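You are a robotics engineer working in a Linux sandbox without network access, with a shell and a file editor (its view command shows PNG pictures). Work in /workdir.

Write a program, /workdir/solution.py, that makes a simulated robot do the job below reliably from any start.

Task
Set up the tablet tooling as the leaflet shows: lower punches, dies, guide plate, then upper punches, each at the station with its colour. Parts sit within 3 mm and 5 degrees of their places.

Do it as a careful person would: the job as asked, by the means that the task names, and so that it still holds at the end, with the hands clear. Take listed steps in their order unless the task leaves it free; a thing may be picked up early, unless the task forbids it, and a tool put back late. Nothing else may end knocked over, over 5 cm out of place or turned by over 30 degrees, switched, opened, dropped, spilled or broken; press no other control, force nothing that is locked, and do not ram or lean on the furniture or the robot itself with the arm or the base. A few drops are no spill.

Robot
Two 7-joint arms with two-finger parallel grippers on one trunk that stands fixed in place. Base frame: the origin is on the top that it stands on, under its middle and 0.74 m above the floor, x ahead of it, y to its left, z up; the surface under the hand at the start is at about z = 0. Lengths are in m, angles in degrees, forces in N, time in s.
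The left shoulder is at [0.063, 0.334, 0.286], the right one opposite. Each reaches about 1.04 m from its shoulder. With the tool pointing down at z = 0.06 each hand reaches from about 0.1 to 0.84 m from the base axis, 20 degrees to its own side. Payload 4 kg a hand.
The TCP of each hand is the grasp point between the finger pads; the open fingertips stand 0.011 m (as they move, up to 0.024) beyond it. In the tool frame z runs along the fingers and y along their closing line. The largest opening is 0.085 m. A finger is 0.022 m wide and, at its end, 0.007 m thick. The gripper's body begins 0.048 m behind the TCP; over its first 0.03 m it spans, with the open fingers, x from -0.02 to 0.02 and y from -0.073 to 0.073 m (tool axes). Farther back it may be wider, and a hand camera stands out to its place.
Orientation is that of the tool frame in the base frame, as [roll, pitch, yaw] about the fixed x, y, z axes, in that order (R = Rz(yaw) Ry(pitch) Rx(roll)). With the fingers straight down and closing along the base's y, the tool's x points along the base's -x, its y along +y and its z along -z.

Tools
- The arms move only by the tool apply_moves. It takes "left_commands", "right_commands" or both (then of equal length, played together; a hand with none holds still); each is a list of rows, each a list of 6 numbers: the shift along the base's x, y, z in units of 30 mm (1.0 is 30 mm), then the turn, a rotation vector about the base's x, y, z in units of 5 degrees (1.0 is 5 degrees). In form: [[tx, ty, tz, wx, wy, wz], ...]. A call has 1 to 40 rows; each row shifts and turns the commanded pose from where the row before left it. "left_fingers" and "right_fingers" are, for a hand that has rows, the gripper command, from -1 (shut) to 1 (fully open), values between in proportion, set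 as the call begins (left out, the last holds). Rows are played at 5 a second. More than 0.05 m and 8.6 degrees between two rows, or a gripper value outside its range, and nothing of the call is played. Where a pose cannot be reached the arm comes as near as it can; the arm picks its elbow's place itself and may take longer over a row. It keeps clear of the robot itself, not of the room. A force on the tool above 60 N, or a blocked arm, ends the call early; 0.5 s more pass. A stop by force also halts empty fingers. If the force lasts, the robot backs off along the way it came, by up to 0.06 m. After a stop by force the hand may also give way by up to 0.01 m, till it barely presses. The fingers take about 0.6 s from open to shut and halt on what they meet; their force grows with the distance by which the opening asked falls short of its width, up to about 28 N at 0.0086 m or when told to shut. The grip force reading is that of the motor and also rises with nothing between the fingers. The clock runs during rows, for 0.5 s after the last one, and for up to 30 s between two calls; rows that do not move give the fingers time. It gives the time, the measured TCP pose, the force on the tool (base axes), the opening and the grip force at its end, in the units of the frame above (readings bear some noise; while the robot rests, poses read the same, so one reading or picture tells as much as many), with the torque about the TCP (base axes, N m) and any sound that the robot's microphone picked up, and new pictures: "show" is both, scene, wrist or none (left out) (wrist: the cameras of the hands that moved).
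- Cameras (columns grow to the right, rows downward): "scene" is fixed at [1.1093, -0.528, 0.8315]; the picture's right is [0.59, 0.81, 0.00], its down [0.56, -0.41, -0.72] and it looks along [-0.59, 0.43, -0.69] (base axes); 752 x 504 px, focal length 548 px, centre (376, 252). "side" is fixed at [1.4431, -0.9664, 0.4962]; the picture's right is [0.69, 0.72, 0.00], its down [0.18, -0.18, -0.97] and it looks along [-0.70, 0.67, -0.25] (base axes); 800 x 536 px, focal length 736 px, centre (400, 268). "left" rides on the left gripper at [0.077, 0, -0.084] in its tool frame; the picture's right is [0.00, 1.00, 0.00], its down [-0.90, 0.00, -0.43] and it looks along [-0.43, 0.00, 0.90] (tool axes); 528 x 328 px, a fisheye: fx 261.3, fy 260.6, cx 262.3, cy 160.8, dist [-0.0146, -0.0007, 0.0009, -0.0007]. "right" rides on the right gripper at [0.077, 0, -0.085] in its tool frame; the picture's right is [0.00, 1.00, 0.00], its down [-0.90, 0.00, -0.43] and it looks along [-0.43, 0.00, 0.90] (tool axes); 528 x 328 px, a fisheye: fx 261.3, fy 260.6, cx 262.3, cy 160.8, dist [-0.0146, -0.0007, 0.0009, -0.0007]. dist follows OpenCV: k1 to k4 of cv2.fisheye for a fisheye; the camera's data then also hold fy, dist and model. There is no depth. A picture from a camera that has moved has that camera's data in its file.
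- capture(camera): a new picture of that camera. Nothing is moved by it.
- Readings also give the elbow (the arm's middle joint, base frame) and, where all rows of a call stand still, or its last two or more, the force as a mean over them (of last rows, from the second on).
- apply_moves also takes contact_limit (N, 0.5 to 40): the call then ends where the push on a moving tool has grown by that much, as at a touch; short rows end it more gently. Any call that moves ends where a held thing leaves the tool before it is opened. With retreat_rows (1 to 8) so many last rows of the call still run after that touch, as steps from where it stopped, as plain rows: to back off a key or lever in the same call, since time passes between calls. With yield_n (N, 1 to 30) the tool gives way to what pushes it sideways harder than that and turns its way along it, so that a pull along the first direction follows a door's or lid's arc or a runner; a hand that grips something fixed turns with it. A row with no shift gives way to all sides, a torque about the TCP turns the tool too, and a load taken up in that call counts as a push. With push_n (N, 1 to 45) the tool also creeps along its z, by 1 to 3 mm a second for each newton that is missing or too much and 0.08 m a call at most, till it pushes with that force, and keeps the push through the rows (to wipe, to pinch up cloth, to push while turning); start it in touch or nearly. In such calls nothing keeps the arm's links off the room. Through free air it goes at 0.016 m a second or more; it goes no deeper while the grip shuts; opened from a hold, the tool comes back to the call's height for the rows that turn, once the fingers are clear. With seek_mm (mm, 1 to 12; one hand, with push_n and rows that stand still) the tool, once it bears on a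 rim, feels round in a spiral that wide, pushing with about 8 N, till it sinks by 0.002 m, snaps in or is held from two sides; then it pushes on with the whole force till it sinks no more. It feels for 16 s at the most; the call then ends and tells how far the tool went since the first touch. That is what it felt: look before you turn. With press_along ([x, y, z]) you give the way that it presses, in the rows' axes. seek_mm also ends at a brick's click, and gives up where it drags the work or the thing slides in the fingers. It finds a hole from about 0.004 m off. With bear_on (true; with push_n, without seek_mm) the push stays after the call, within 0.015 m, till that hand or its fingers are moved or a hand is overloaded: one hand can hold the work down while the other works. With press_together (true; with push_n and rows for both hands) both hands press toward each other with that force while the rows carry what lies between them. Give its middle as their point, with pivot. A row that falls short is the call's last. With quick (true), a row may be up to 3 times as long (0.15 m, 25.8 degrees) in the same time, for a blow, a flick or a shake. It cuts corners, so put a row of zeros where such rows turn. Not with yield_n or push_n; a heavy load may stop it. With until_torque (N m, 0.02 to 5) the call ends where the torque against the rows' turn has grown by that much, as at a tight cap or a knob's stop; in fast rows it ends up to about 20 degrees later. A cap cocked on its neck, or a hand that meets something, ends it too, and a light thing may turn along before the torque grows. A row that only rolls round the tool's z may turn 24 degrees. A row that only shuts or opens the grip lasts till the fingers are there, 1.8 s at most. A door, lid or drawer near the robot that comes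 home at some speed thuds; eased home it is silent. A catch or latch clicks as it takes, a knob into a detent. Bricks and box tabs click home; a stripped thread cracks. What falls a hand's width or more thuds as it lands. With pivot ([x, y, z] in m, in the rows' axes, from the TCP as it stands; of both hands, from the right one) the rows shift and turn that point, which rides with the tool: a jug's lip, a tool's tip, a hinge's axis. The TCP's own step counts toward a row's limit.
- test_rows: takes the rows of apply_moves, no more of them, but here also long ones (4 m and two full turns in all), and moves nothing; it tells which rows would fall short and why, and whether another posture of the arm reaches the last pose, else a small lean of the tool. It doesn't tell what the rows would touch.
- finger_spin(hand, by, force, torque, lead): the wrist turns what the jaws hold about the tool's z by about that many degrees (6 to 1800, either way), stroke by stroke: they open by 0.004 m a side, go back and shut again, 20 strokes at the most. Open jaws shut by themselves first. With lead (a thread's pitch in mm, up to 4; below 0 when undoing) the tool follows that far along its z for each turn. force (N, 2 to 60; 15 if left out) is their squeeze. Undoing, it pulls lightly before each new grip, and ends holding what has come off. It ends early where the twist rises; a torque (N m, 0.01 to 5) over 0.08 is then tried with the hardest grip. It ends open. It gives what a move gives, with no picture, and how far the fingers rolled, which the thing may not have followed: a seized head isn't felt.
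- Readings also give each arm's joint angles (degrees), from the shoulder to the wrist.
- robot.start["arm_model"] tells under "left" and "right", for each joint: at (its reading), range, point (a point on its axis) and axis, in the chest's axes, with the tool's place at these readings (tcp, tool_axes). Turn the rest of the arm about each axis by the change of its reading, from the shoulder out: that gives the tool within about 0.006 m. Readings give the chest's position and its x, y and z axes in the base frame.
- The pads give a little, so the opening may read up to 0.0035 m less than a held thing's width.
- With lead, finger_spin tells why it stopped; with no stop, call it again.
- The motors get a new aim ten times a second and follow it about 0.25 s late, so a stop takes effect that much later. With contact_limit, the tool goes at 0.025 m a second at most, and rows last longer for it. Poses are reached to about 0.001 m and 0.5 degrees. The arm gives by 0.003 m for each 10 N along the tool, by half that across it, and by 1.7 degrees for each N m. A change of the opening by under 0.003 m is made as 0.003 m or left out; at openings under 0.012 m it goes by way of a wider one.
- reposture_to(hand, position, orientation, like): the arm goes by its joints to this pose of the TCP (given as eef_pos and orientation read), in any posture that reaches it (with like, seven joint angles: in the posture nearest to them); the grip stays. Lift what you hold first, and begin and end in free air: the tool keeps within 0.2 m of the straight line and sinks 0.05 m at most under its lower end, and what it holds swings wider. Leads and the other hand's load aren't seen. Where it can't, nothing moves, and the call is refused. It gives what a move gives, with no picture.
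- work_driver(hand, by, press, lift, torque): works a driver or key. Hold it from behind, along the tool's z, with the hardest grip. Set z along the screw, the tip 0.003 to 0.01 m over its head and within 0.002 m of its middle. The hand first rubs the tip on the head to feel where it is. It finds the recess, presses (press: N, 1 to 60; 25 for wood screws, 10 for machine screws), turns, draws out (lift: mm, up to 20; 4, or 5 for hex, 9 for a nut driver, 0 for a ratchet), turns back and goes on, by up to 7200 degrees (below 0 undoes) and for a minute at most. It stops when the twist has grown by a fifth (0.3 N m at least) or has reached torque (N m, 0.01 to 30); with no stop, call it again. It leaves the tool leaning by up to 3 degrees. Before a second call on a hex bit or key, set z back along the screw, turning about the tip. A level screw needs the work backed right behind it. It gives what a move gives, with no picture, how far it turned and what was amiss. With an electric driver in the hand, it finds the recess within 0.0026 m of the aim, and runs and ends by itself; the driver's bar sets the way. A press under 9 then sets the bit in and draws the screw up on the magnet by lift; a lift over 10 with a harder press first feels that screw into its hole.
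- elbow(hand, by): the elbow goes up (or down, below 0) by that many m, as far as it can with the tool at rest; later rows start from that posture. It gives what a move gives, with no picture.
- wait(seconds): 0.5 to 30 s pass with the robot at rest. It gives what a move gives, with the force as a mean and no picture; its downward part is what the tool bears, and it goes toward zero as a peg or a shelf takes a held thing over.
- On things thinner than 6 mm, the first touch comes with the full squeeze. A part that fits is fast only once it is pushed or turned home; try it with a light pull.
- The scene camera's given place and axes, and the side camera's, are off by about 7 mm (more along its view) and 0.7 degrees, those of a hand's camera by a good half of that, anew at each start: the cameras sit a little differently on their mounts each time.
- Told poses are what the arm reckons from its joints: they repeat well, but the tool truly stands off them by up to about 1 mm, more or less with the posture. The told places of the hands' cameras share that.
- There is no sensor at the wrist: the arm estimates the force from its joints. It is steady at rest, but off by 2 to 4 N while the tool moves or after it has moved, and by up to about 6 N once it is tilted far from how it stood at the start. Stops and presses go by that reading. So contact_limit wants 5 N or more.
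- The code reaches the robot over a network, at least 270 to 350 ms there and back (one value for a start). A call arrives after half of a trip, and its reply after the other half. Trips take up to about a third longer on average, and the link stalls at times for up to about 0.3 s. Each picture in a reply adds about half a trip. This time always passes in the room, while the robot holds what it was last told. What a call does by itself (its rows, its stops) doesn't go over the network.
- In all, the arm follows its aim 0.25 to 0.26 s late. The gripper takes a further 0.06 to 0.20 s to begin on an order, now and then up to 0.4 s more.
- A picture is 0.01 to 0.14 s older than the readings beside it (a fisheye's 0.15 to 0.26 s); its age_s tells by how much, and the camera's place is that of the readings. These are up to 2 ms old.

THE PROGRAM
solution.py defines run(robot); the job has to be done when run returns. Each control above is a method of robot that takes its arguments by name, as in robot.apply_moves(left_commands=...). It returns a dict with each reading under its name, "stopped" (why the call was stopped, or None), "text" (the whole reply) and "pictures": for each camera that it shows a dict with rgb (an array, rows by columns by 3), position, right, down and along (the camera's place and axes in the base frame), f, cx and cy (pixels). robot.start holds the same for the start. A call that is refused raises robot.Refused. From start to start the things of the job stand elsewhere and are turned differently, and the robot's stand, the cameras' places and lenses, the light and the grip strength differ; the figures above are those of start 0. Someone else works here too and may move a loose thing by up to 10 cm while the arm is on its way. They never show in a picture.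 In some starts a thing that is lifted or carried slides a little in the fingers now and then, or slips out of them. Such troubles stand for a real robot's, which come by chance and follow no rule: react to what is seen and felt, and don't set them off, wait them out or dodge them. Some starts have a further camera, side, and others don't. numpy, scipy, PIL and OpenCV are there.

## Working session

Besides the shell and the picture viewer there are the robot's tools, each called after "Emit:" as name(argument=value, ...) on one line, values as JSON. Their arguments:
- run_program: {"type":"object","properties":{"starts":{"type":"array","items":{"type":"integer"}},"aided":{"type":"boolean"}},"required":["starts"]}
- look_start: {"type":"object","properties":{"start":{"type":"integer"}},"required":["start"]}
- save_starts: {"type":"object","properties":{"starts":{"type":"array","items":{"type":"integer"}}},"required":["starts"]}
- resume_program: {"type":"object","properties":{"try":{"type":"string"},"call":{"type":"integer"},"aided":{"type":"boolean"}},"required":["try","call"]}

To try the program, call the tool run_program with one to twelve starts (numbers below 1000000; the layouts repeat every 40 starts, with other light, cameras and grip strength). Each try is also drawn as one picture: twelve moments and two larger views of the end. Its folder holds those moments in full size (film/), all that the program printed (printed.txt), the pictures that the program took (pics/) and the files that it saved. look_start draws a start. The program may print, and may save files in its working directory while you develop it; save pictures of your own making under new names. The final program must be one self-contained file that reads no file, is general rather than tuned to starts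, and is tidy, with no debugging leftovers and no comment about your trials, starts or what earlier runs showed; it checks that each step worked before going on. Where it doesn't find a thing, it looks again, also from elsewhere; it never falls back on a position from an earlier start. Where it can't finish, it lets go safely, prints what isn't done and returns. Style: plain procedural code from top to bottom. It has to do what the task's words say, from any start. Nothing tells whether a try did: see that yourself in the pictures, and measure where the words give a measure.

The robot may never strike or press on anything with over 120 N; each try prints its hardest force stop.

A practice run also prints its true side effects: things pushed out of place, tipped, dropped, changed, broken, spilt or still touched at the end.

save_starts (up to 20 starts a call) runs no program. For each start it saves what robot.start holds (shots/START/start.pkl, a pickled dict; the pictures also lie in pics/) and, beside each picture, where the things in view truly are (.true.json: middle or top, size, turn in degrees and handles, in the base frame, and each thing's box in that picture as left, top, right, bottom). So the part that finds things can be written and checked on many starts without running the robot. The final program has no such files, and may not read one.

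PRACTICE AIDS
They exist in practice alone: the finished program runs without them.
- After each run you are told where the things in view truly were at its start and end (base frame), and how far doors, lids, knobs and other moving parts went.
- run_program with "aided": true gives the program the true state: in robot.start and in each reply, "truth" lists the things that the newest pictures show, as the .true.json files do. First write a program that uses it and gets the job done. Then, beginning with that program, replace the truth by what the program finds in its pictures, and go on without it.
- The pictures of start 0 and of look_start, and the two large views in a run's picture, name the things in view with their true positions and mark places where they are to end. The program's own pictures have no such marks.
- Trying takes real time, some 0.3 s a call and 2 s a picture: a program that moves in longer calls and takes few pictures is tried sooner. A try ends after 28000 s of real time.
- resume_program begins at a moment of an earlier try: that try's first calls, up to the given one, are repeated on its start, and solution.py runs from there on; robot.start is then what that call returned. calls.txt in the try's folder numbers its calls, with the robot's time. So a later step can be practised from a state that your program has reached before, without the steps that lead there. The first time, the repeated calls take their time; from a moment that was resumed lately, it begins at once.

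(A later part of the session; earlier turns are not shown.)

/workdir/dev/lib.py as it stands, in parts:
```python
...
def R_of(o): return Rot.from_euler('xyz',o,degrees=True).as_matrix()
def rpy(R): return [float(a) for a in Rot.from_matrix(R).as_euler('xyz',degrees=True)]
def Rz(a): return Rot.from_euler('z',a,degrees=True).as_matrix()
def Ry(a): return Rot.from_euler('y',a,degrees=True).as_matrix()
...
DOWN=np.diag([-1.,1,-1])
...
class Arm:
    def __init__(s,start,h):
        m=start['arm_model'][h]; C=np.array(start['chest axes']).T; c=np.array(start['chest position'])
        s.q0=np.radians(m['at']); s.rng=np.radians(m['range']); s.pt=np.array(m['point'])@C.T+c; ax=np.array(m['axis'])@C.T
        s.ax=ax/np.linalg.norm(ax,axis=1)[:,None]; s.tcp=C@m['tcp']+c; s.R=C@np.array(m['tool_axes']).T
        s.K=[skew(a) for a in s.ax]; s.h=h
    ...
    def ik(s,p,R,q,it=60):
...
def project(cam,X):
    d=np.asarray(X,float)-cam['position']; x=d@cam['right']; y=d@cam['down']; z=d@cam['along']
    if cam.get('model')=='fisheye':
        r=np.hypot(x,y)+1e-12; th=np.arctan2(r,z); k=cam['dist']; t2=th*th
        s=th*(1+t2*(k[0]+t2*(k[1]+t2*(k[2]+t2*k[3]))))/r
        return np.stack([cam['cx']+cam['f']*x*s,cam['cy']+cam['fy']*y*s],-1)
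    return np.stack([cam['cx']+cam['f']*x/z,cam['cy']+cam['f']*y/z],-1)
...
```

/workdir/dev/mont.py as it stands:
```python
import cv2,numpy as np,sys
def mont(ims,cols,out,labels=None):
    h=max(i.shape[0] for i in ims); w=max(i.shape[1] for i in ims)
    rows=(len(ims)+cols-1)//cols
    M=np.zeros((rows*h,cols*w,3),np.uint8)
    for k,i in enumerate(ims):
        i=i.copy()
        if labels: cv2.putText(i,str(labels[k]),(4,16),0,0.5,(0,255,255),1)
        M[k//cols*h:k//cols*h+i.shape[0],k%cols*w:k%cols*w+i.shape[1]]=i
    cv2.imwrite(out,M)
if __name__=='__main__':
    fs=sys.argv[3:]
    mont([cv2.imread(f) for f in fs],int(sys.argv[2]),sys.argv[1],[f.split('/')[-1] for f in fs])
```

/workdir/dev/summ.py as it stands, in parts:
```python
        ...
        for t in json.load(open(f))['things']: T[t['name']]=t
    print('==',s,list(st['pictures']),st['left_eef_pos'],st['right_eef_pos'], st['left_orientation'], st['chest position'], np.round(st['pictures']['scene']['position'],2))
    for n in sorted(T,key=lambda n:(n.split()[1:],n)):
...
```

View /workdir/v/a.png

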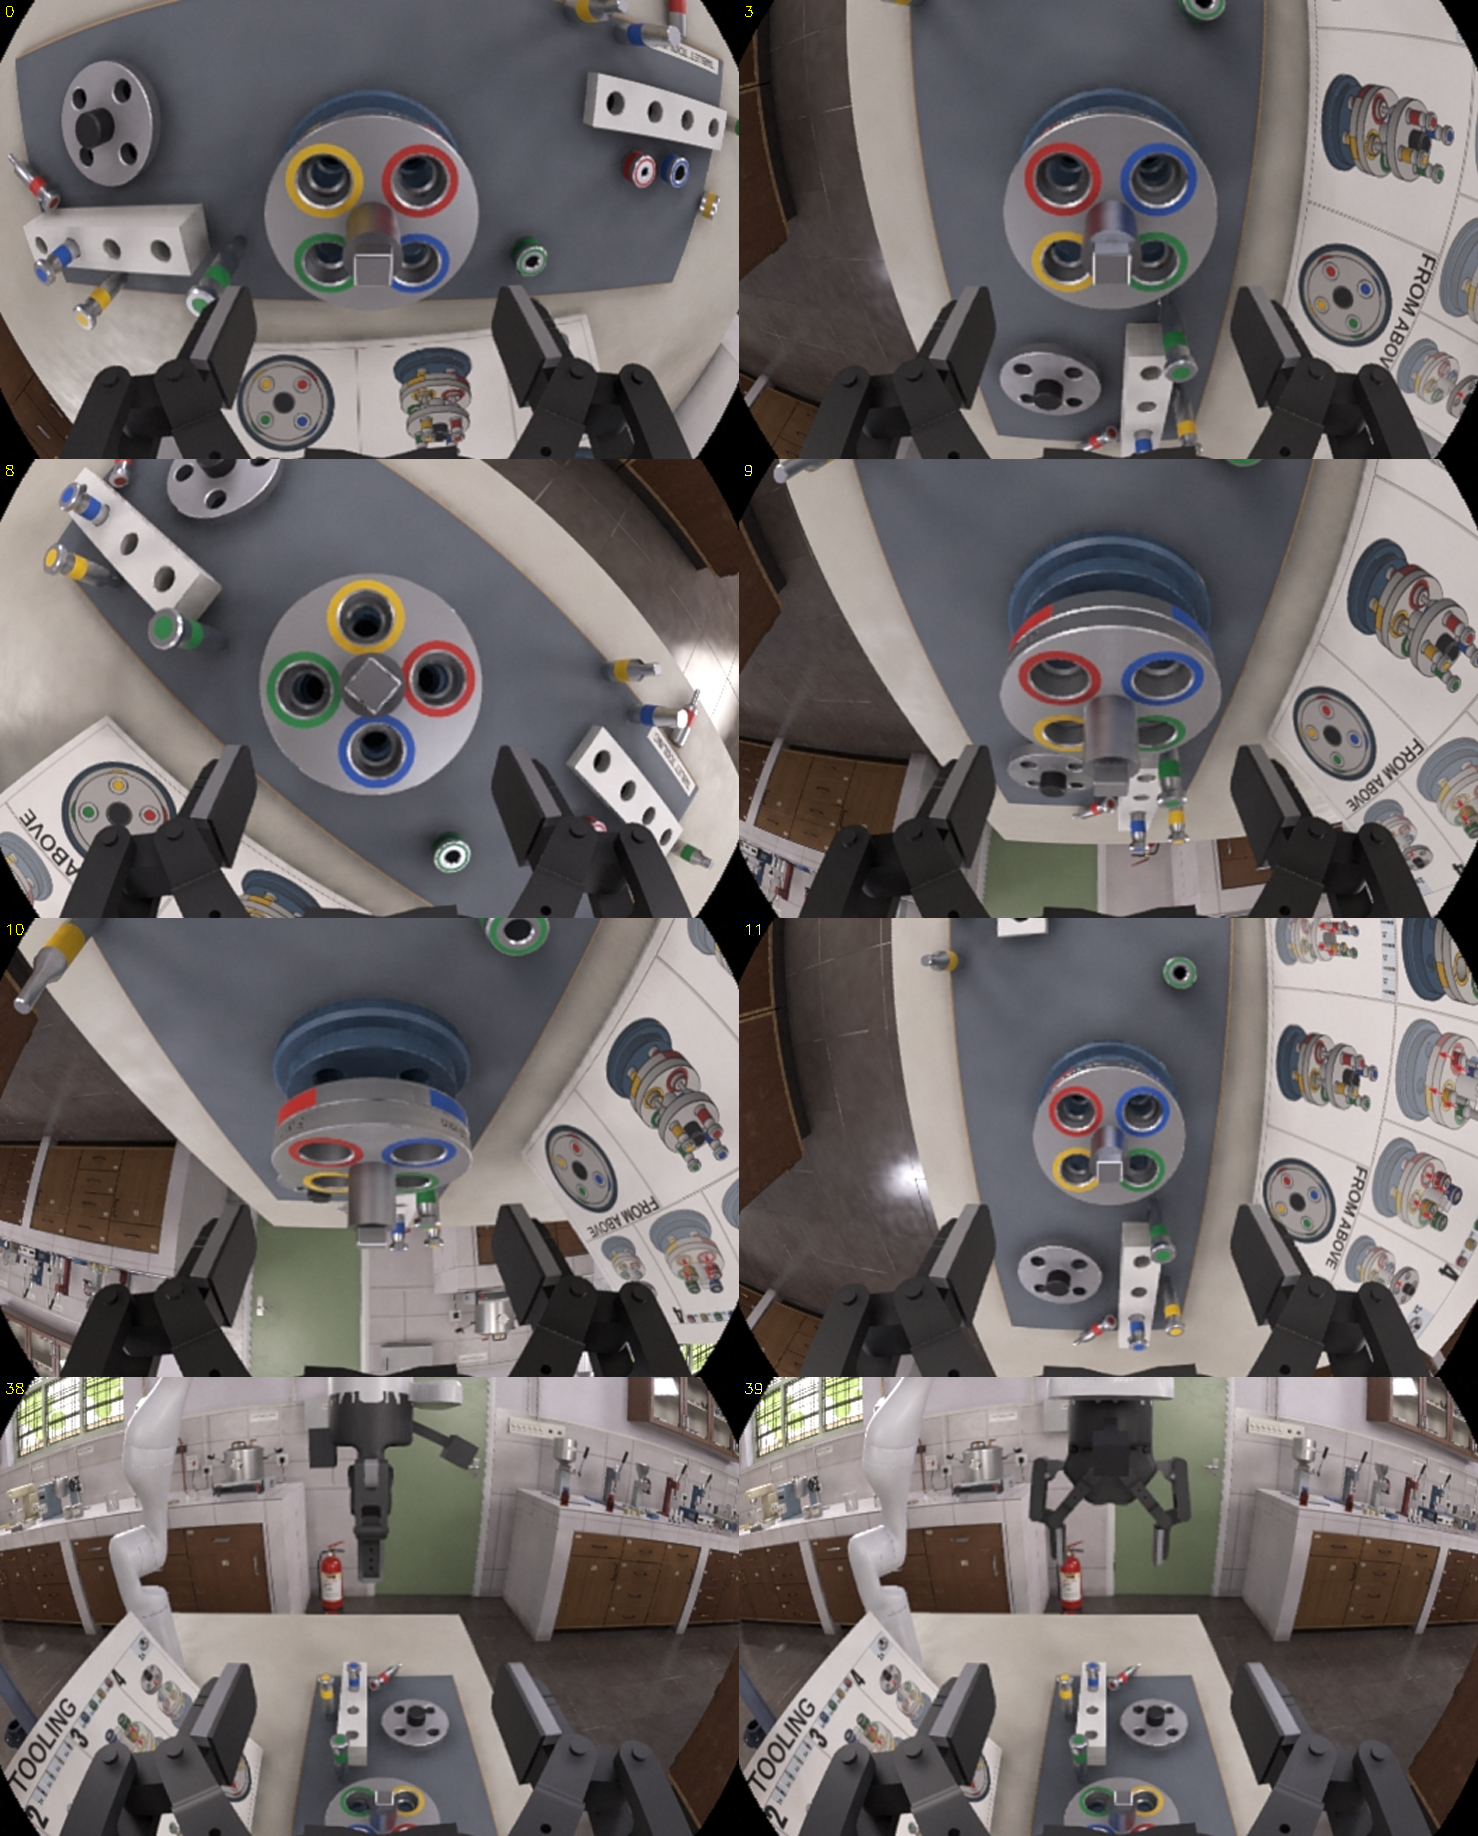

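```bash
cd /workdir; cat > dev/ba0.py <<'E'
import sys; sys.path.insert(0,'/workdir/dev')
from lib import *
import cv2
from scipy.optimize import least_squares
from scipy.ndimage import map_coordinates
P=pickle.load(open('/workdir/runs/004_start0/ex.pkl','rb'))
def corr(cam,c):
    B=np.stack([cam['right'],cam['down'],cam['along']],1); U,_,V=np.linalg.svd(B); B=U@V
    B2=B@Rot.from_rotvec(c[3:6]).as_matrix()
    o=dict(cam); o['position']=cam['position']+B@c[:3]; o['right'],o['down'],o['along']=B2.T
    return o
def chroma(rgb):
    f=rgb.astype(float); return f.max(2)-f.min(2)
ang=np.radians(np.arange(0,360,10))
def ringpts(x,k,dr=0):
    a=x[3]+k*np.pi/2
    c=np.array([x[0]+x[4]*np.cos(a),x[1]+x[4]*np.sin(a),x[2]])
    return c+(x[5]+dr)*np.stack([np.cos(ang),np.sin(ang),0*ang],1)
out={}
for h,idx in (('right',range(0,12)),('left',range(24,29))):
    x=np.r_[0.515,-0.025,0.09,np.pi/4,0.036,0.021,np.zeros(6)]
    for it,span in enumerate((9,6,4,3,2)):
        obs=[]
        for i in idx:
            cam=corr(P[i][3],x[6:]); ch=chroma(P[i][3]['rgb'])
            for k in range(4):
                u=project(cam,ringpts(x,k)); n=project(cam,ringpts(x,k,0.001))-u
                t=np.roll(u,-1,0)-np.roll(u,1,0); nn=np.stack([t[:,1],-t[:,0]],1); nn/=np.linalg.norm(nn,axis=1)[:,None]; nn*=np.sign((nn*n).sum(1))[:,None]
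                s=np.arange(-span-1,span+1.01,0.25)
                pts=u[:,None]+s[None,:,None]*nn[:,None]
                v=map_coordinates(ch,[pts[...,1],pts[...,0]],order=3)
                g=v[:,:-8]-v[:,8:]; j=g.argmax(1); ok=(g.max(1)>35)&(j>0)&(j<g.shape[1]-1)
                jj=np.clip(j,1,g.shape[1]-2); r=np.arange(len(j)); a,b,c=g[r,jj-1],g[r,jj],g[r,jj+1]
                off=s[jj+4]+0.25*0.5*(a-c)/np.minimum(a-2*b+c,-1e-9)
                obs.append((i,k,ok,u+off[:,None]*nn,nn))
        def res(x):
            cams={i:corr(P[i][3],x[6:]) for i in idx}
            return np.concatenate([((project(cams[i],ringpts(x,k))-u)*nn).sum(1)[ok] for i,k,ok,u,nn in obs]+[x[6:9]/0.004*0.3,x[9:]/0.007*0.3])
        r=least_squares(res,x,loss='soft_l1',f_scale=0.3,x_scale=1e-3); x=r.x
        print(h,np.round(x[:6],4),np.degrees(x[3]).round(2),np.round(x[6:9]*1e3,2),np.degrees(x[9:]).round(2),np.median(abs(r.fun)),len(r.fun))
    for i in idx:
        cam=corr(P[i][3],x[6:]); A=np.vstack([nn[ok] for j,k,ok,u,nn in obs if j==i]); b=np.concatenate([((project(cam,ringpts(x,k))-u)*nn).sum(1)[ok] for j,k,ok,u,nn in obs if j==i]); g=abs(b)<1.5
        print(i,np.linalg.lstsq(A[g],b[g],rcond=None)[0].round(2),end='; ')
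    print()
    out[h]=x
pickle.dump(out,open('/workdir/dev/cal0.pkl','wb'))
E
python3 dev/ba0.py
```

```text
right [ 0.5147 -0.0248  0.0884  0.7812  0.0378  0.0214] 44.76 [-2.97 -0.82 -0.72] [-0.2   0.23  0.05] 0.14271832749983834 1331
right [ 0.5147 -0.0248  0.0884  0.7841  0.0378  0.0215] 44.93 [-2.86 -0.75 -0.91] [-0.19  0.2  -0.11] 0.12616650776998944 1345
right [ 0.5147 -0.0248  0.0884  0.784   0.0378  0.0215] 44.92 [-2.86 -0.74 -0.87] [-0.19  0.2  -0.1 ] 0.12781958115960046 1350
right [ 0.5147 -0.0248  0.0884  0.7839  0.0378  0.0215] 44.92 [-2.85 -0.72 -0.95] [-0.18  0.2  -0.1 ] 0.12634982605108253 1347
right [ 0.5147 -0.0248  0.0884  0.7839  0.0378  0.0215] 44.91 [-2.84 -0.72 -0.97] [-0.18  0.2  -0.1 ] 0.12622295327615213 1343
0 [ 0.08 -0.22]; 1 [0.18 0.04]; 2 [-0.07 -0.11]; 3 [0.06 0.04]; 4 [-0.19  0.1 ]; 5 [0.17 0.08]; 6 [-0.1   0.08]; 7 [0.04 0.11]; 8 [-0.17 -0.07]; 9 [0.04 0.  ]; 10 [-0.03 -0.17]; 11 [0.01 0.08]; 
left [ 0.5148 -0.0251  0.0452  0.781   0.0458  0.0258] 44.75 [ -0.94 -12.66  -0.83] [0.73 0.04 0.22] 0.17551640453925765 493
left [ 0.5148 -0.0251  0.0551  0.7812  0.0443  0.0252] 44.76 [ -0.33 -10.49  -1.36] [ 0.3  -0.08  0.17] 0.09479388356478022 501
left [ 0.5148 -0.0251  0.0544  0.7813  0.0445  0.0253] 44.76 [ -0.34 -10.74  -1.36] [ 0.31 -0.08  0.17] 0.0954001307800852 503
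left [ 0.5148 -0.0251  0.0544  0.7813  0.0445  0.0253] 44.76 [ -0.34 -10.74  -1.36] [ 0.31 -0.08  0.17] 0.09502262259064018 503
left [ 0.5148 -0.0251  0.0551  0.7814  0.0443  0.0252] 44.77 [ -0.35 -10.46  -1.35] [ 0.31 -0.08  0.16] 0.09509159652527796 502
24 [-0.04 -0.1 ]; 25 [0.12 0.01]; 26 [-0.03  0.03]; 27 [-0.03  0.  ]; 28 [-0.01  0.06]; 
```

```bash
cd /workdir; cat >> dev/lib.py <<'E'
def corr(cam,c):
    B=np.stack([cam['right'],cam['down'],cam['along']],1); U,_,V=np.linalg.svd(B); B=U@V
    B2=B@Rot.from_rotvec(c[3:6]).as_matrix()
    o=dict(cam); o['position']=cam['position']+B@c[:3]; o['right'],o['down'],o['along']=B2.T
    return o
def rect(cam,o,a,b,ra,rb,ppm=6,grid=10):
    import cv2
    A,B=np.meshgrid(np.arange(ra[0],ra[1],1/ppm),np.arange(rb[1],rb[0],-1/ppm))
    X=np.array(o)+1e-3*(A[...,None]*np.array(a)+B[...,None]*np.array(b))
    u=project(cam,X).astype(np.float32)
    im=cv2.remap(np.ascontiguousarray(cam['rgb'][...,::-1]),u[...,0],u[...,1],cv2.INTER_CUBIC)
    ov=im.copy()
    for t in range(int(np.ceil(ra[0]/grid))*grid,ra[1],grid):
        x=int((t-ra[0])*ppm); cv2.line(ov,(x,0),(x,9999),(0,255,255),1); cv2.putText(im,str(t),(x+2,im.shape[0]-4),0,0.35,(0,255,0),1);cv2.putText(ov,str(t),(x+2,im.shape[0]-4),0,0.35,(0,255,0),1)
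    for t in range(int(np.ceil(rb[0]/grid))*grid,rb[1],grid):
        y=int((rb[1]-t)*ppm); cv2.line(ov,(0,y),(9999,y),(0,255,255),1); cv2.putText(im,str(t),(2,y-2),0,0.35,(0,255,0),1);cv2.putText(ov,str(t),(2,y-2),0,0.35,(0,255,0),1)
    return cv2.addWeighted(im,0.7,ov,0.3,0)
E
sed -i 's/+\[x\[6:9\]\/0.004\*0.3,x\[9:\]\/0.007\*0.3\]/+[x[6:9]\/0.004*0.3,x[9:]\/0.007*0.3,(x[4:6]-[0.038,0.0215])*1e5]/' dev/ba0.py; python3 dev/ba0.py | grep -v ';' | sed -n '5p;10p'
python3 - <<'E'
import sys; sys.path.insert(0,'/workdir/dev')
from lib import *; from mont import *
P=pickle.load(open('/workdir/runs/004_start0/ex.pkl','rb')); C=pickle.load(open('/workdir/dev/cal0.pkl','rb'))
cam=lambda i:corr(P[i][3],C[P[i][1]][6:])
ims=[]
ims.append(rect(cam(14),[0.712,-0.312,0.0095],[1,0,0],[0,1,0],(-55,55),(-30,30),6,5))
a=np.radians(-38+90)
ims.append(rect(cam(33),[0.538,0.343,0.019],[np.cos(a),np.sin(a),0.05],[-np.sin(a),np.cos(a),0],(-55,55),(-30,30),6,5))
ims.append(rect(cam(30),[0.579,0.205,0.025],[1,0,0],[0,1,0],(-65,65),(-65,65),5))
ims.append(rect(cam(8),[0.515,-0.025,0.089],[1,0,0],[0,1,0],(-65,65),(-65,65),5))
mont(ims[:2],2,'/workdir/v/a.png');a=cv2.imread('/workdir/v/a.png');mont(ims[2:],2,'/workdir/v/b.png');b=cv2.imread('/workdir/v/b.png')
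cv2.imwrite('/workdir/v/a.png',np.vstack([a[:,:1300],b]))
E
```

```text
right [ 0.5147 -0.0248  0.0885  0.784   0.038   0.0216] 44.92 [-2.86 -0.71 -1.7 ] [-0.19  0.2  -0.1 ] 0.12779741765863556 1345
left [ 0.5148 -0.025   0.084   0.782   0.038   0.0215] 44.8 [-0.13  1.09  9.21] [ 0.25 -0.11  0.12] 0.125658820566108 503
```

View /workdir/v/a.png

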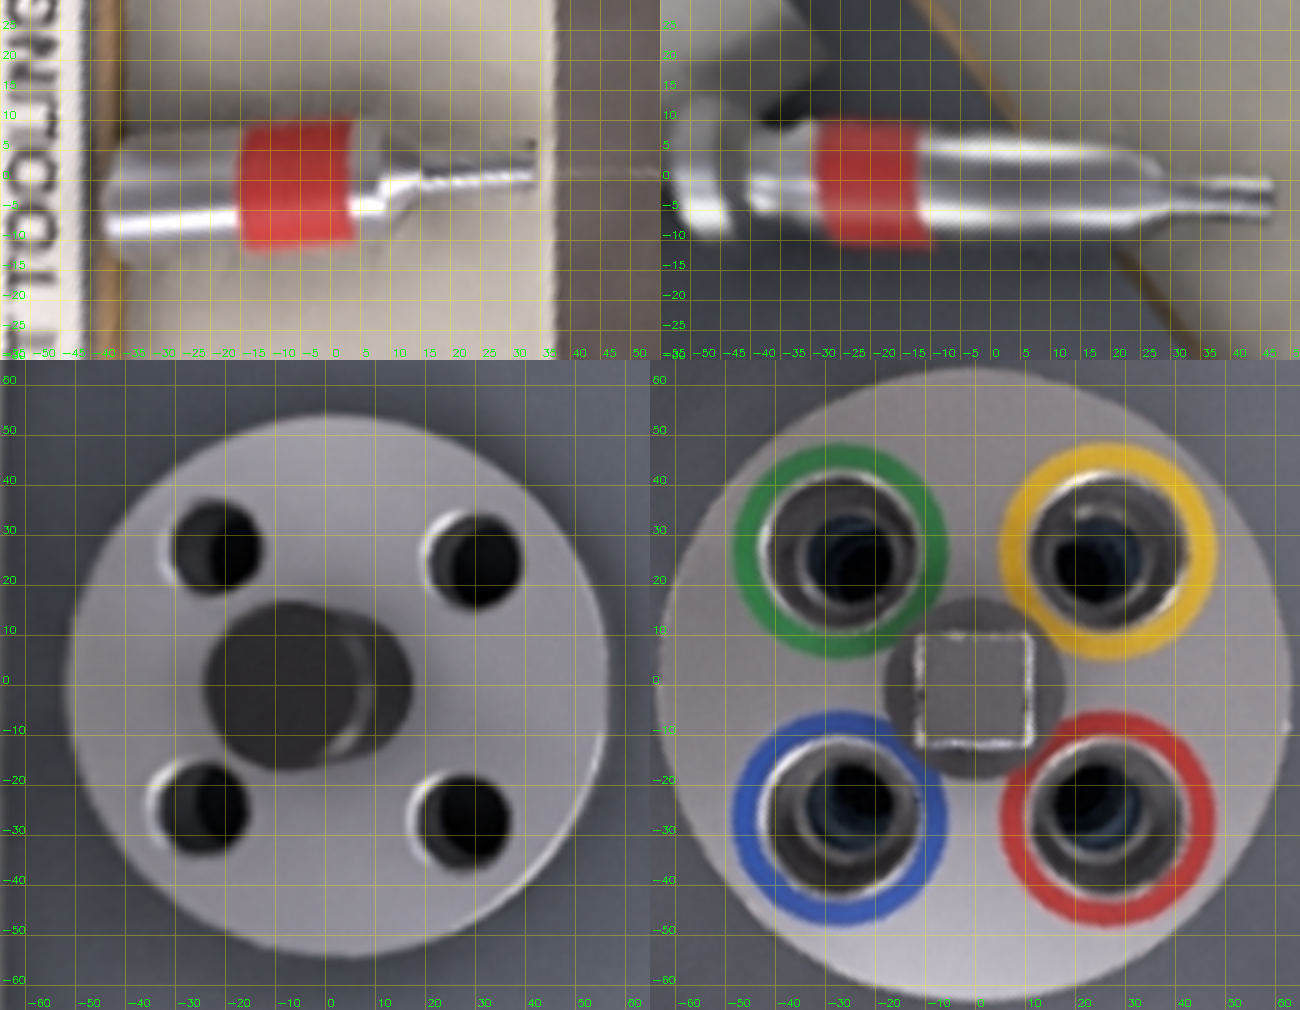

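```bash
cd /workdir
cat > dev/ex.py <<'E'
import sys; sys.path.insert(0,'/workdir/dev')
from lib import *
class X:
    def __init__(s,robot):
        s.robot=robot; s.r=robot.start; s.pics=[]
        st=robot.start if 'arm_model' in robot.start else pickle.load(open('/workdir/shots/0/start.pkl','rb'))
        s.arms={h:Arm(st,h) for h in ('left','right')}
    def pose(s,h): return np.array(s.r[h+'_eef_pos']),R_of(s.r[h+'_orientation'])
    def log(s,h,tag):
        r=s.r; print(tag,h,r[h+'_eef_pos'],r[h+'_orientation'],'F',r[h+'_ft_force'],'w',r[h+'_width'],r[h+'_finger_force'],'t',r['clock'],r['stopped'],[l for l in r['text'].split('\n') if not l.startswith(('left_','right_','chest','clock'))])
    def rep(s,h,p,R):
        best=None
        for q7 in (-120,0,120):
          for q1 in (-30,30):
            q,e,m=s.arms[h].ik(np.array(p),R,np.radians([q1,30,0,80,0,70,q7]))
            if e<1e-3 and m>2 and (best is None or m>best[1]): best=(q,m)
        if best is None: print('no ik',h,p); return False
        try: s.r=s.robot.reposture_to(hand=h,position=[float(x) for x in p],orientation=rpy(R),like=[float(x) for x in np.degrees(best[0])])
        except s.robot.Refused as ex: print('refused',ex); return False
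        s.log(h,'rep'); return True
    def go(s,h,p,R=None,step=0.02,w=None,still=1,**kw):
        p0,R0=s.pose(h); R=R0 if R is None else R
        d=np.array(p)-p0; v=Rot.from_matrix(R@R0.T).as_rotvec(degrees=True)
        n=int(max(1,np.ceil(np.linalg.norm(d)/step),np.ceil(np.linalg.norm(v)/6)))
        rows=[list(d/n/0.03)+list(v/n/5)]*n+[[0]*6]*still
        if w is not None: kw[h+'_fingers']=w/0.085*2-1
        s.r=s.robot.apply_moves(**{h+'_commands':rows},**kw); s.log(h,'go %s'%np.round(p,4))
    def grip(s,h,w):
        s.r=s.robot.apply_moves(**{h+'_commands':[[0]*6]*4,h+'_fingers':w/0.085*2-1}); s.log(h,'grip %.3f'%w)
    def cap(s,h,tag=''):
        r=s.robot.capture(camera=h); s.pics.append((tag,h,s.r,r['pictures'][h],r.get('truth'))); pickle.dump(s.pics,open('ex.pkl','wb')); return r
    def truth(s,*names):
        r=s.robot.capture(camera='scene'); T={t['name']:t for t in r['truth']}
        for n in names: print('   TRUE',n,T.get(n))
        return T
E
cat > solution.py <<'E'
import sys; sys.path.insert(0,'/workdir/dev')
from ex import *
def run(robot):
    x=X(robot); T={t['name']:t for t in robot.start['truth']}
    hc=np.array([0.515,-0.025,0.089])
    st={c:hc+0.038*np.array([np.cos(a),np.sin(a),0]) for c,a in zip(('yellow','green','blue','red'),np.radians([45,135,225,315]))}
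    yaw={'yellow':225,'green':135,'blue':225,'red':135}
    x.rep('left',[0.5,0.13,0.35],Rz(180)@DOWN)
    x.rep('right',[0.5,-0.10,0.40],Rz(90)@Ry(-64)@Rz(180)@Rz(180)@DOWN)
    x.rep('left',[0.5,0.03,0.35],Rz(90)@DOWN) if 0 else None
    x.cap('right','grip side')
    x.rep('left',[0.5,0.13,0.35],Rz(270)@DOWN)
    for w in (0.085,0.045,0.03,0.0):
        x.grip('left',w); x.cap('right','grip %.3f'%w)
    x.rep('left',[0.35,0.4,0.35],Rz(180)@DOWN)
    h='right'
    x.rep(h,[0.6,-0.2,0.25],Rz(180)@DOWN)
    for k in range(3): x.go(h,[0.6,-0.2,0.25],Rz(180)@DOWN)
    for k in range(3): x.go(h,x.pose(h)[0]+[0.0003,0,0])
    for k in range(2): x.grip(h,0.04)
    for c in ('yellow','blue','green'):
        n=c+' lower punch'; p=np.array(T[n]['centre']); top=p[2]+0.035
        R=Rz(180)@DOWN
        x.rep(h,[p[0],p[1],0.2],R); x.go(h,[p[0],p[1],top+0.04],R,w=0.04); x.cap(h,'pre')
        x.go(h,[p[0],p[1],top-0.015+0.024],R); x.grip(h,0); x.go(h,[p[0],p[1],0.25],R); x.cap(h,'held')
        R=Rz(yaw[c])@DOWN
        x.rep(h,[*st[c][:2],0.25],R); x.go(h,[*st[c][:2],0.18],R); x.go(h,[*st[c][:2],0.18],R); x.cap(h,'over'); x.truth(n)
        x.go(h,[*st[c][:2],0.089+0.024+0.002],R,step=0.005,contact_limit=8); x.truth(n)
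        x.grip(h,0.028); x.go(h,[*st[c][:2],0.22],R); x.cap(h,'done'); x.truth(n)
    for c in ('blue','green'):
        n=c+' die'; p=np.array(T[n]['centre']); top=p[2]+0.011
        R=Rz(180 if c=='green' else 140)@DOWN
        x.rep(h,[p[0],p[1],0.2],R); x.go(h,[p[0],p[1],top+0.04],R,w=0.045); x.cap(h,'pre')
        x.go(h,[p[0],p[1],top-0.010+0.024],R); x.grip(h,0); x.go(h,[p[0],p[1],0.22],R); x.cap(h,'held')
        R=Rz(yaw[c])@DOWN
        x.rep(h,[*st[c][:2],0.22],R); x.go(h,[*st[c][:2],0.135],R); x.go(h,[*st[c][:2],0.135],R); x.cap(h,'over'); x.truth(n)
        x.go(h,[*st[c][:2],0.089+0.024+0.001],R,step=0.003,contact_limit=8); x.truth(n)
        x.grip(h,0.04); x.go(h,[*st[c][:2],0.22],R); x.cap(h,'done'); x.truth(n)
E
```

```text
(no output)
```

Emit:
run_program(starts=[0], aided=true)

```text
start 0: the program ran to its end; ended at 205 s after 112 calls; force stops 0; side effects: none; picture: runs/005_start0/film.png
truly, at the start (base frame, m): red lower punch middle [0.712, -0.312, 0.01], turned 95.0 degrees; red die middle [0.54, -0.269, 0.02], turned 164.0 degrees; red upper punch middle [0.538, 0.343, 0.019], turned -38.0 degrees; yellow lower punch middle [0.665, -0.184, 0.044], turned -98.0 degrees; yellow die middle [0.507, -0.414, 0.017], turned -80.0 degrees; yellow upper punch middle [0.432, 0.222, 0.057], turned 162.0 degrees; green lower punch middle [0.605, -0.435, 0.035], turned -24.0 degrees; green die middle [0.452, -0.165, 0.02], turned 165.0 degrees; green upper punch middle [0.462, 0.089, 0.057], turned 108.0 degrees; blue lower punch middle [0.657, -0.236, 0.044], turned 165.0 degrees; blue die middle [0.543, -0.322, 0.02], turned -63.0 degrees; blue upper punch middle [0.475, 0.255, 0.057], turned 90.0 degrees; punch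 guide plate middle [0.579, 0.205, 0.028], turned -93.0 degrees; tooling leaflet middle [0.25, -0.069, 0.133], turned 95.0 degrees; tooling head middle [0.515, -0.025, 0.074], turned 90.0 degrees; tooling kit board middle [0.535, -0.025, 0.028], turned 90.0 degrees
truly, at the end (base frame, m): red lower punch middle [0.712, -0.312, 0.01], turned 95.0 degrees; red die middle [0.54, -0.269, 0.02], turned 164.0 degrees; red upper punch middle [0.538, 0.343, 0.019], turned -38.0 degrees; yellow lower punch middle [0.664, -0.186, 0.044], turned -102.0 degrees; yellow die middle [0.507, -0.414, 0.017], turned -80.0 degrees; yellow upper punch middle [0.432, 0.222, 0.057], turned 162.0 degrees; green lower punch middle [0.488, 0.002, 0.056], turned -72.0 degrees; green die middle [0.488, 0.002, 0.086], turned 120.0 degrees; green upper punch middle [0.462, 0.089, 0.057], turned 108.0 degrees; blue lower punch middle [0.488, -0.052, 0.056], turned -148.0 degrees; blue die middle [0.488, -0.052, 0.086], turned 24.0 degrees; blue upper punch middle [0.475, 0.255, 0.057], turned 90.0 degrees; punch guide plate middle [0.579, 0.205, 0.028], turned -93.0 degrees; tooling head middle [0.515, -0.025, 0.074], turned 90.0 degrees; tooling kit board middle [0.535, -0.025, 0.028], turned 90.0 degrees; tooling leaflet middle [0.25, -0.069, 0.133], turned 95.0 degrees
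blue die', 'centre': [0.488, -0.052, 0.086], 'size': [0.03, 0.03, 0.022], 'yaw': 24.0, 'tilt': 0, 'foot_top_z': [0.075, 0.097]}
rep right [0.4523, -0.1649, 0.2001] [-179.8, 0.0, 0.0] F [0.4, 1.1, -1.4] w 0.04 0.1 t 178.7 None []
go [ 0.452 -0.165  0.071] right [0.4516, -0.1653, 0.0707] [179.7, -0.1, 0.1] F [0.7, 1.1, -1.3] w 0.0448 0.1 t 181.1 None ["right joints allow a turn about the tool's z of: [210.0, -260.0]"]
go [ 0.452 -0.165  0.045] right [0.4519, -0.1648, 0.0455] [-179.9, 0.2, 0.1] F [0.1, -0.7, 1.4] w 0.0448 0.1 t 183.1 None ["right joints allow a turn about the tool's z of: [210.0, -260.0]"]
grip 0.000 right [0.452, -0.1648, 0.0458] [-179.9, 0.1, 0.1] F [-0.1, -0.6, 1.1] w 0.0288 27.9 t 185.2 None ["right joints allow a turn about the tool's z of: [210.0, -260.0]"]
go [ 0.452 -0.165  0.22 ] right [0.4525, -0.1648, 0.2202] [-179.9, 0.1, 0.0] F [-0.5, -0.6, -2.2] w 0.0288 27.9 t 188.1 None ["right joints allow a turn about the tool's z of: [220.0, -260.0]"]
rep right [0.4882, 0.0014, 0.22] [-179.9, 0.1, -44.7] F [-0.4, -1.7, -2.1] w 0.0288 28.1 t 192.8 None []
go [0.4881 0.0019 0.135 ] right [0.4881, 0.002, 0.135] [-179.9, 0.1, -45.2] F [1.4, 0.9, -0.3] w 0.0288 27.8 t 194.8 None ["right joints allow a turn about the tool's z of: [130.0, -300.0]"]
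go [0.4881 0.0019 0.135 ] right [0.4882, 0.0022, 0.1347] [179.7, -0.5, -45.2] F [0.2, 0.3, 0.0] w 0.0288 28.0 t 196.0 None ["right joints allow a turn about the tool's z of: [130.0, -300.0]"]
   TRUE green die {'name': 'green die', 'centre': [0.488, 0.002, 0.109], 'size': [0.03, 0.03, 0.022], 'yaw': 120.0, 'tilt': 1, 'foot_top_z': [0.098, 0.12]}
go [0.4881 0.0019 0.114 ] right [0.4879, 0.0019, 0.1136] [-179.8, 0.0, -44.7] F [0.0, 0.3, 0.6] w 0.0288 27.9 t 199.6 None ["right joints allow a turn about the tool's z of: [130.0, -300.0]"]
   TRUE green die {'name': 'green die', 'centre': [0.488, 0.002, 0.088], 'size': [0.03, 0.03, 0.022], 'yaw': 120.0, 'tilt': 0, 'foot_top_z': [0.077, 0.099]}
grip 0.040 right [0.4879, 0.0019, 0.1138] [-179.8, 0.1, -44.7] F [0.0, 0.4, 1.6] w 0.0404 0.0 t 202.0 None ["right joints allow a turn about the tool's z of: [130.0, -300.0]"]
go [0.4881 0.0019 0.22  ] right [0.4885, 0.0022, 0.2202] [179.9, 0.0, -45.2] F [-0.8, 0.2, -0.9] w 0.0404 0.0 t 204.2 None ["right joints allow a turn about the tool's z of: [130.0, -290.0]"]
   TRUE green die {'name': 'green die', 'centre': [0.488, 0.002, 0.086], 'size': [0.03, 0.03, 0.022], 'yaw': 120.0, 'tilt': 0, 'foot_top_z': [0.075, 0.097]}
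```

```bash
cd /workdir; sed -e 's/\[".*//' -e "s/'size.*'tilt'/tilt/" -e "s/{'name.*'centre'//" runs/005_start0/printed.txt | cut -c1-170 | sed -n '9,62p'; python3 - <<'E'
import sys; sys.path.insert(0,'/workdir/dev')
from mont import *; import pickle
P=pickle.load(open('/workdir/runs/005_start0/ex.pkl','rb'))
print([(i,p[0]) for i,p in enumerate(P)])
sel=[5,6,9,10,11,12,17,18,19,20,23,24]
mont([cv2.resize(P[i][3]['rgb'][60:,114:414,::-1],None,fx=1.2,fy=1.2,interpolation=cv2.INTER_CUBIC) for i in sel],4,'/workdir/v/a.png',[f'{i} {P[i][0]}' for i in sel])
E
```

```text
rep right [0.6001, -0.2005, 0.2499] [-179.9, 0.2, -0.2] F [-2.3, 2.2, -0.9] w 0.0852 0.1 t 48.3 None []
go [ 0.6  -0.2   0.25] right [0.5998, -0.199, 0.2498] [179.8, -0.3, 0.3] F [0.2, -1.2, -0.8] w 0.0852 0.0 t 49.5 None 
go [ 0.6  -0.2   0.25] right [0.6, -0.2005, 0.2507] [-179.9, 0.2, -0.2] F [0.0, 2.1, -2.4] w 0.0852 0.1 t 50.8 None 
go [ 0.6  -0.2   0.25] right [0.6005, -0.2006, 0.2493] [-179.9, 0.1, 0.3] F [0.2, 1.3, 1.5] w 0.0852 0.1 t 52.0 None 
go [ 0.6008 -0.2006  0.2493] right [0.6005, -0.2005, 0.2494] [-179.9, 0.1, 0.2] F [0.3, 1.3, 1.5] w 0.0852 0.1 t 53.2 None 
go [ 0.6008 -0.2005  0.2494] right [0.6005, -0.2005, 0.2494] [-179.9, 0.1, 0.2] F [0.2, 1.3, 1.5] w 0.0852 0.2 t 54.5 None 
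go [ 0.6008 -0.2005  0.2494] right [0.6009, -0.1997, 0.2496] [-179.9, 0.1, 0.2] F [-0.3, 0.4, -0.1] w 0.0852 0.0 t 55.7 None 
grip 0.040 right [0.6009, -0.1997, 0.2496] [-179.9, 0.1, 0.2] F [-0.3, 0.4, -0.1] w 0.0396 0.1 t 58.0 None 
grip 0.040 right [0.6009, -0.1997, 0.2495] [-179.9, 0.1, 0.2] F [-0.3, 0.4, -0.1] w 0.0396 0.1 t 59.6 None 
rep right [0.6651, -0.1841, 0.2003] [-179.9, 0.2, 0.3] F [-2.3, 0.5, 0.3] w 0.0396 0.0 t 61.7 None []
go [ 0.665 -0.184  0.119] right [0.665, -0.183, 0.1186] [179.8, -0.2, -0.2] F [0.5, -0.5, -0.9] w 0.0396 0.0 t 63.7 None 
go [ 0.665 -0.184  0.088] right [0.6655, -0.1848, 0.0875] [-179.9, 0.1, -0.2] F [0.5, 0.2, 0.1] w 0.0396 0.1 t 65.7 None 
grip 0.000 right [0.6655, -0.1846, 0.0877] [-179.8, 0.1, -0.2] F [0.7, 0.5, 0.5] w 0.01 27.3 t 67.7 None 
go [ 0.665 -0.184  0.25 ] right [0.6647, -0.1845, 0.1467] [-179.9, 0.0, -0.3] F [0.3, 0.9, -3.8] w 0.0 22.4 t 69.1 stopped in row 4 (right hand): the held thing left the 
rep right [0.5417, 0.002, 0.2502] [179.9, -0.1, 44.7] F [0.8, -0.1, 2.0] w 0.0 22.6 t 72.1 None []
go [0.5419 0.0019 0.18  ] right [0.5419, 0.0018, 0.1797] [180.0, -0.1, 45.2] F [-0.3, -0.3, -1.0] w 0.0 22.7 t 73.9 None 
go [0.5419 0.0019 0.18  ] right [0.542, 0.0019, 0.18] [179.9, -0.1, 45.2] F [-0.3, -0.4, -1.1] w 0.0 22.9 t 75.2 None 
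   TRUE yellow lower punch : [0.664, -0.186, 0.044], tilt: 0, 'foot_top_z': [0.009, 0.079]}
go [0.5419 0.0019 0.115 ] right [0.5419, 0.0016, 0.1158] [-179.6, 0.4, 45.2] F [0.2, 1.5, 0.4] w 0.0 22.8 t 80.1 None 
   TRUE yellow lower punch : [0.664, -0.186, 0.044], tilt: 0, 'foot_top_z': [0.009, 0.079]}
grip 0.028 right [0.5419, 0.0016, 0.1158] [-179.6, 0.4, 45.2] F [0.2, 1.4, 0.3] w 0.028 0.0 t 82.8 None 
go [0.5419 0.0019 0.22  ] right [0.5413, 0.0018, 0.2203] [179.8, 0.0, 44.7] F [1.3, 0.7, -2.6] w 0.028 0.0 t 85.0 None 
   TRUE yellow lower punch : [0.664, -0.186, 0.044], tilt: 0, 'foot_top_z': [0.009, 0.079]}
rep right [0.6571, -0.2361, 0.1996] [-179.9, 0.2, -0.1] F [0.4, 1.2, -1.6] w 0.028 0.1 t 88.5 None []
go [ 0.657 -0.236  0.119] right [0.6567, -0.2362, 0.1192] [179.7, -0.1, 0.0] F [-0.4, 0.2, -1.0] w 0.04 0.1 t 90.5 None 
go [ 0.657 -0.236  0.088] right [0.6572, -0.2354, 0.0881] [180.0, 0.1, 0.0] F [0.3, 1.6, 0.6] w 0.04 0.0 t 92.5 None 
grip 0.000 right [0.6573, -0.2353, 0.0885] [-179.9, 0.1, 0.0] F [0.8, 2.2, 1.2] w 0.0156 27.7 t 94.5 None 
go [ 0.657 -0.236  0.25 ] right [0.6579, -0.2369, 0.249] [-179.9, -0.1, 0.0] F [-0.7, -1.2, -1.0] w 0.0156 27.4 t 97.4 None 
rep right [0.488, -0.0515, 0.2498] [179.8, -0.3, 45.1] F [1.3, -0.1, -0.9] w 0.0156 27.8 t 100.1 None []
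go [ 0.4881 -0.0519  0.18  ] right [0.4877, -0.0529, 0.1805] [-179.8, 0.1, 45.0] F [0.2, 0.7, -2.4] w 0.0156 27.5 t 102.0 None 
go [ 0.4881 -0.0519  0.18  ] right [0.489, -0.0516, 0.1796] [-179.8, 0.2, 45.0] F [1.1, 0.3, -1.3] w 0.0156 28.3 t 103.2 None 
   TRUE blue lower punch : [0.489, -0.052, 0.136], tilt: 0, 'foot_top_z': [0.101, 0.171]}
go [ 0.4881 -0.0519  0.115 ] right [0.4876, -0.0513, 0.1151] [179.7, 0.1, 45.0] F [-0.6, 1.5, 0.0] w 0.0156 27.9 t 108.0 None 
   TRUE blue lower punch : [0.488, -0.052, 0.071], tilt: 1, 'foot_top_z': [0.036, 0.106]}
grip 0.028 right [0.4876, -0.0513, 0.1152] [179.7, 0.1, 45.1] F [-1.4, 1.3, 1.4] w 0.028 0.1 t 110.5 None 
go [ 0.4881 -0.0519  0.22  ] right [0.4877, -0.0518, 0.2198] [-180.0, 0.0, 44.8] F [-1.9, -1.0, -0.6] w 0.028 0.0 t 112.8 None 
   TRUE blue lower punch : [0.488, -0.052, 0.056], tilt: 0, 'foot_top_z': [0.021, 0.091]}
rep right [0.605, -0.4356, 0.2001] [-180.0, -0.2, 0.0] F [0.4, 1.9, -1.9] w 0.028 0.0 t 117.1 None []
go [ 0.605 -0.435  0.11 ] right [0.6053, -0.4344, 0.11] [-179.9, 0.2, 0.1] F [-1.5, 0.0, 3.7] w 0.04 0.1 t 119.1 None 
go [ 0.605 -0.435  0.079] right [0.6044, -0.4353, 0.0786] [-179.9, 0.2, 0.0] F [-0.4, -0.7, 0.3] w 0.04 0.0 t 121.2 None 
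grip 0.000 right [0.6048, -0.435, 0.0791] [-180.0, -0.1, 0.0] F [-0.1, 1.8, 0.7] w 0.012 27.4 t 123.4 None 
go [ 0.605 -0.435  0.25 ] right [0.6045, -0.4352, 0.2502] [179.9, 0.0, 0.0] F [1.5, -1.1, -3.9] w 0.012 27.8 t 126.3 None 
rep right [0.4877, 0.0015, 0.25] [179.9, -0.2, -44.6] F [2.6, -1.3, -1.2] w 0.012 27.9 t 132.7 None []
go [0.4881 0.0019 0.18  ] right [0.4886, 0.0024, 0.1796] [-179.7, 0.4, -45.2] F [1.0, -1.3, 0.2] w 0.012 28.1 t 134.5 None 
go [0.4881 0.0019 0.18  ] right [0.4881, 0.0016, 0.1803] [179.8, -0.2, -45.1] F [1.1, 1.2, -0.9] w 0.012 27.4 t 135.7 None 
   TRUE green lower punch : [0.488, 0.002, 0.136], tilt: 0, 'foot_top_z': [0.101, 0.171]}
go [0.4881 0.0019 0.115 ] right [0.4881, 0.0017, 0.1142] [179.8, -0.2, -45.2] F [1.5, 1.0, -1.1] w 0.012 27.7 t 140.6 None 
   TRUE green lower punch : [0.488, 0.002, 0.07], tilt: 0, 'foot_top_z': [0.035, 0.105]}
grip 0.028 right [0.4882, 0.0018, 0.1145] [179.8, -0.2, -45.2] F [1.5, 0.9, 0.2] w 0.028 0.1 t 143.1 None 
go [0.4881 0.0019 0.22  ] right [0.488, 0.002, 0.2203] [-179.7, 0.2, -45.0] F [1.4, -0.6, -1.4] w 0.028 0.0 t 145.4 None 
   TRUE green lower punch : [0.488, 0.002, 0.056], tilt: 0, 'foot_top_z': [0.021, 0.091]}
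rep right [0.5429, -0.3224, 0.1997] [-179.9, 0.2, -40.1] F [0.5, 2.3, 1.2] w 0.028 0.1 t 149.7 None []
go [ 0.543 -0.322  0.071] right [0.5429, -0.3212, 0.0705] [180.0, -0.3, -40.1] F [-0.1, 0.0, 0.0] w 0.0452 0.0 t 152.1 None 
go [ 0.543 -0.322  0.045] right [0.5425, -0.3223, 0.0461] [179.9, 0.3, -40.1] F [0.7, 1.2, -0.1] w 0.0452 0.2 t 154.0 None 
[(0, 'grip side'), (1, 'grip 0.085'), (2, 'grip 0.045'), (3, 'grip 0.030'), (4, 'grip 0.000'), (5, 'pre'), (6, 'held'), (7, 'over'), (8, 'done'), (9, 'pre'), (10, 'held'), (11, 'over'), (12, 'done'), (13, 'pre'), (14, 'held'), (15, 'over'), (16, 'done'), (17, 'pre'), (18, 'held'), (19, 'over'), (20, 'done'), (21, 'pre'), (22, 'held'), (23, 'over'), (24, 'done')]
```

View /workdir/v/a.png

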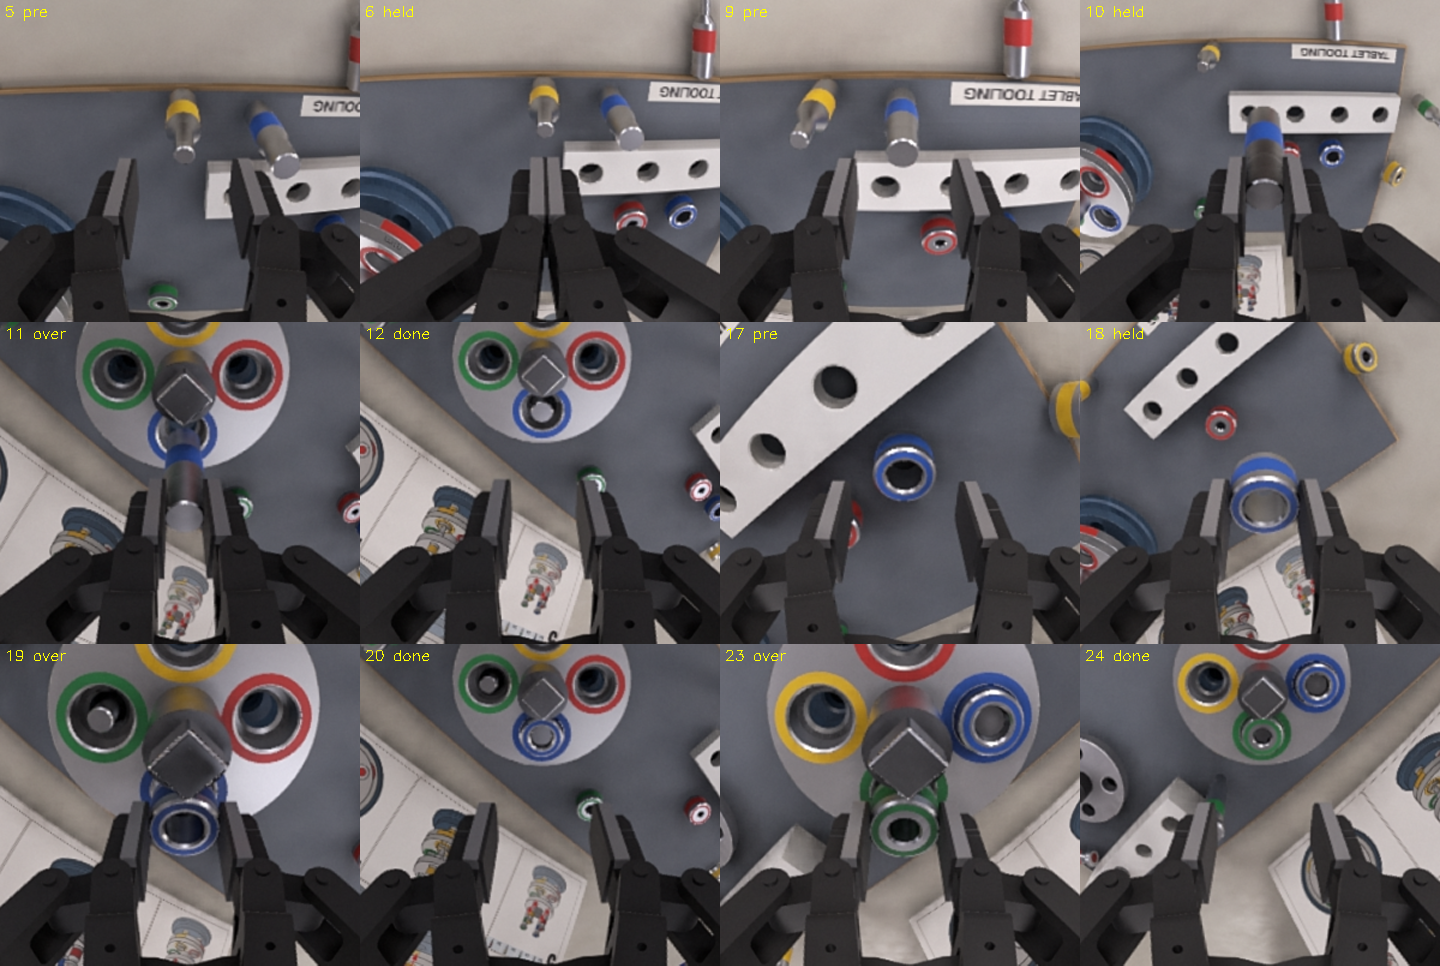

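```bash
cd /workdir; python3 - <<'E'
import sys; sys.path.insert(0,'/workdir/dev')
from lib import *; from mont import *
P=pickle.load(open('/workdir/runs/005_start0/ex.pkl','rb')); C=pickle.load(open('/workdir/dev/cal0.pkl','rb'))
cam=lambda i:corr(P[i][3],C[P[i][1]][6:])
ims=[]
for i,ax in ((0,0),(1,1),(3,1)):
    r=P[i][2]; p=np.array(r['left_eef_pos']); R=R_of(r['left_orientation'])
    ims.append(rect(cam(i),p,R[:,ax],-R[:,2],(-80,110) if ax==0 else (-85,85),(-35,170),2.8,10))
mont(ims,3,'/workdir/v/a.png')
E
```

```text
(no output)
```

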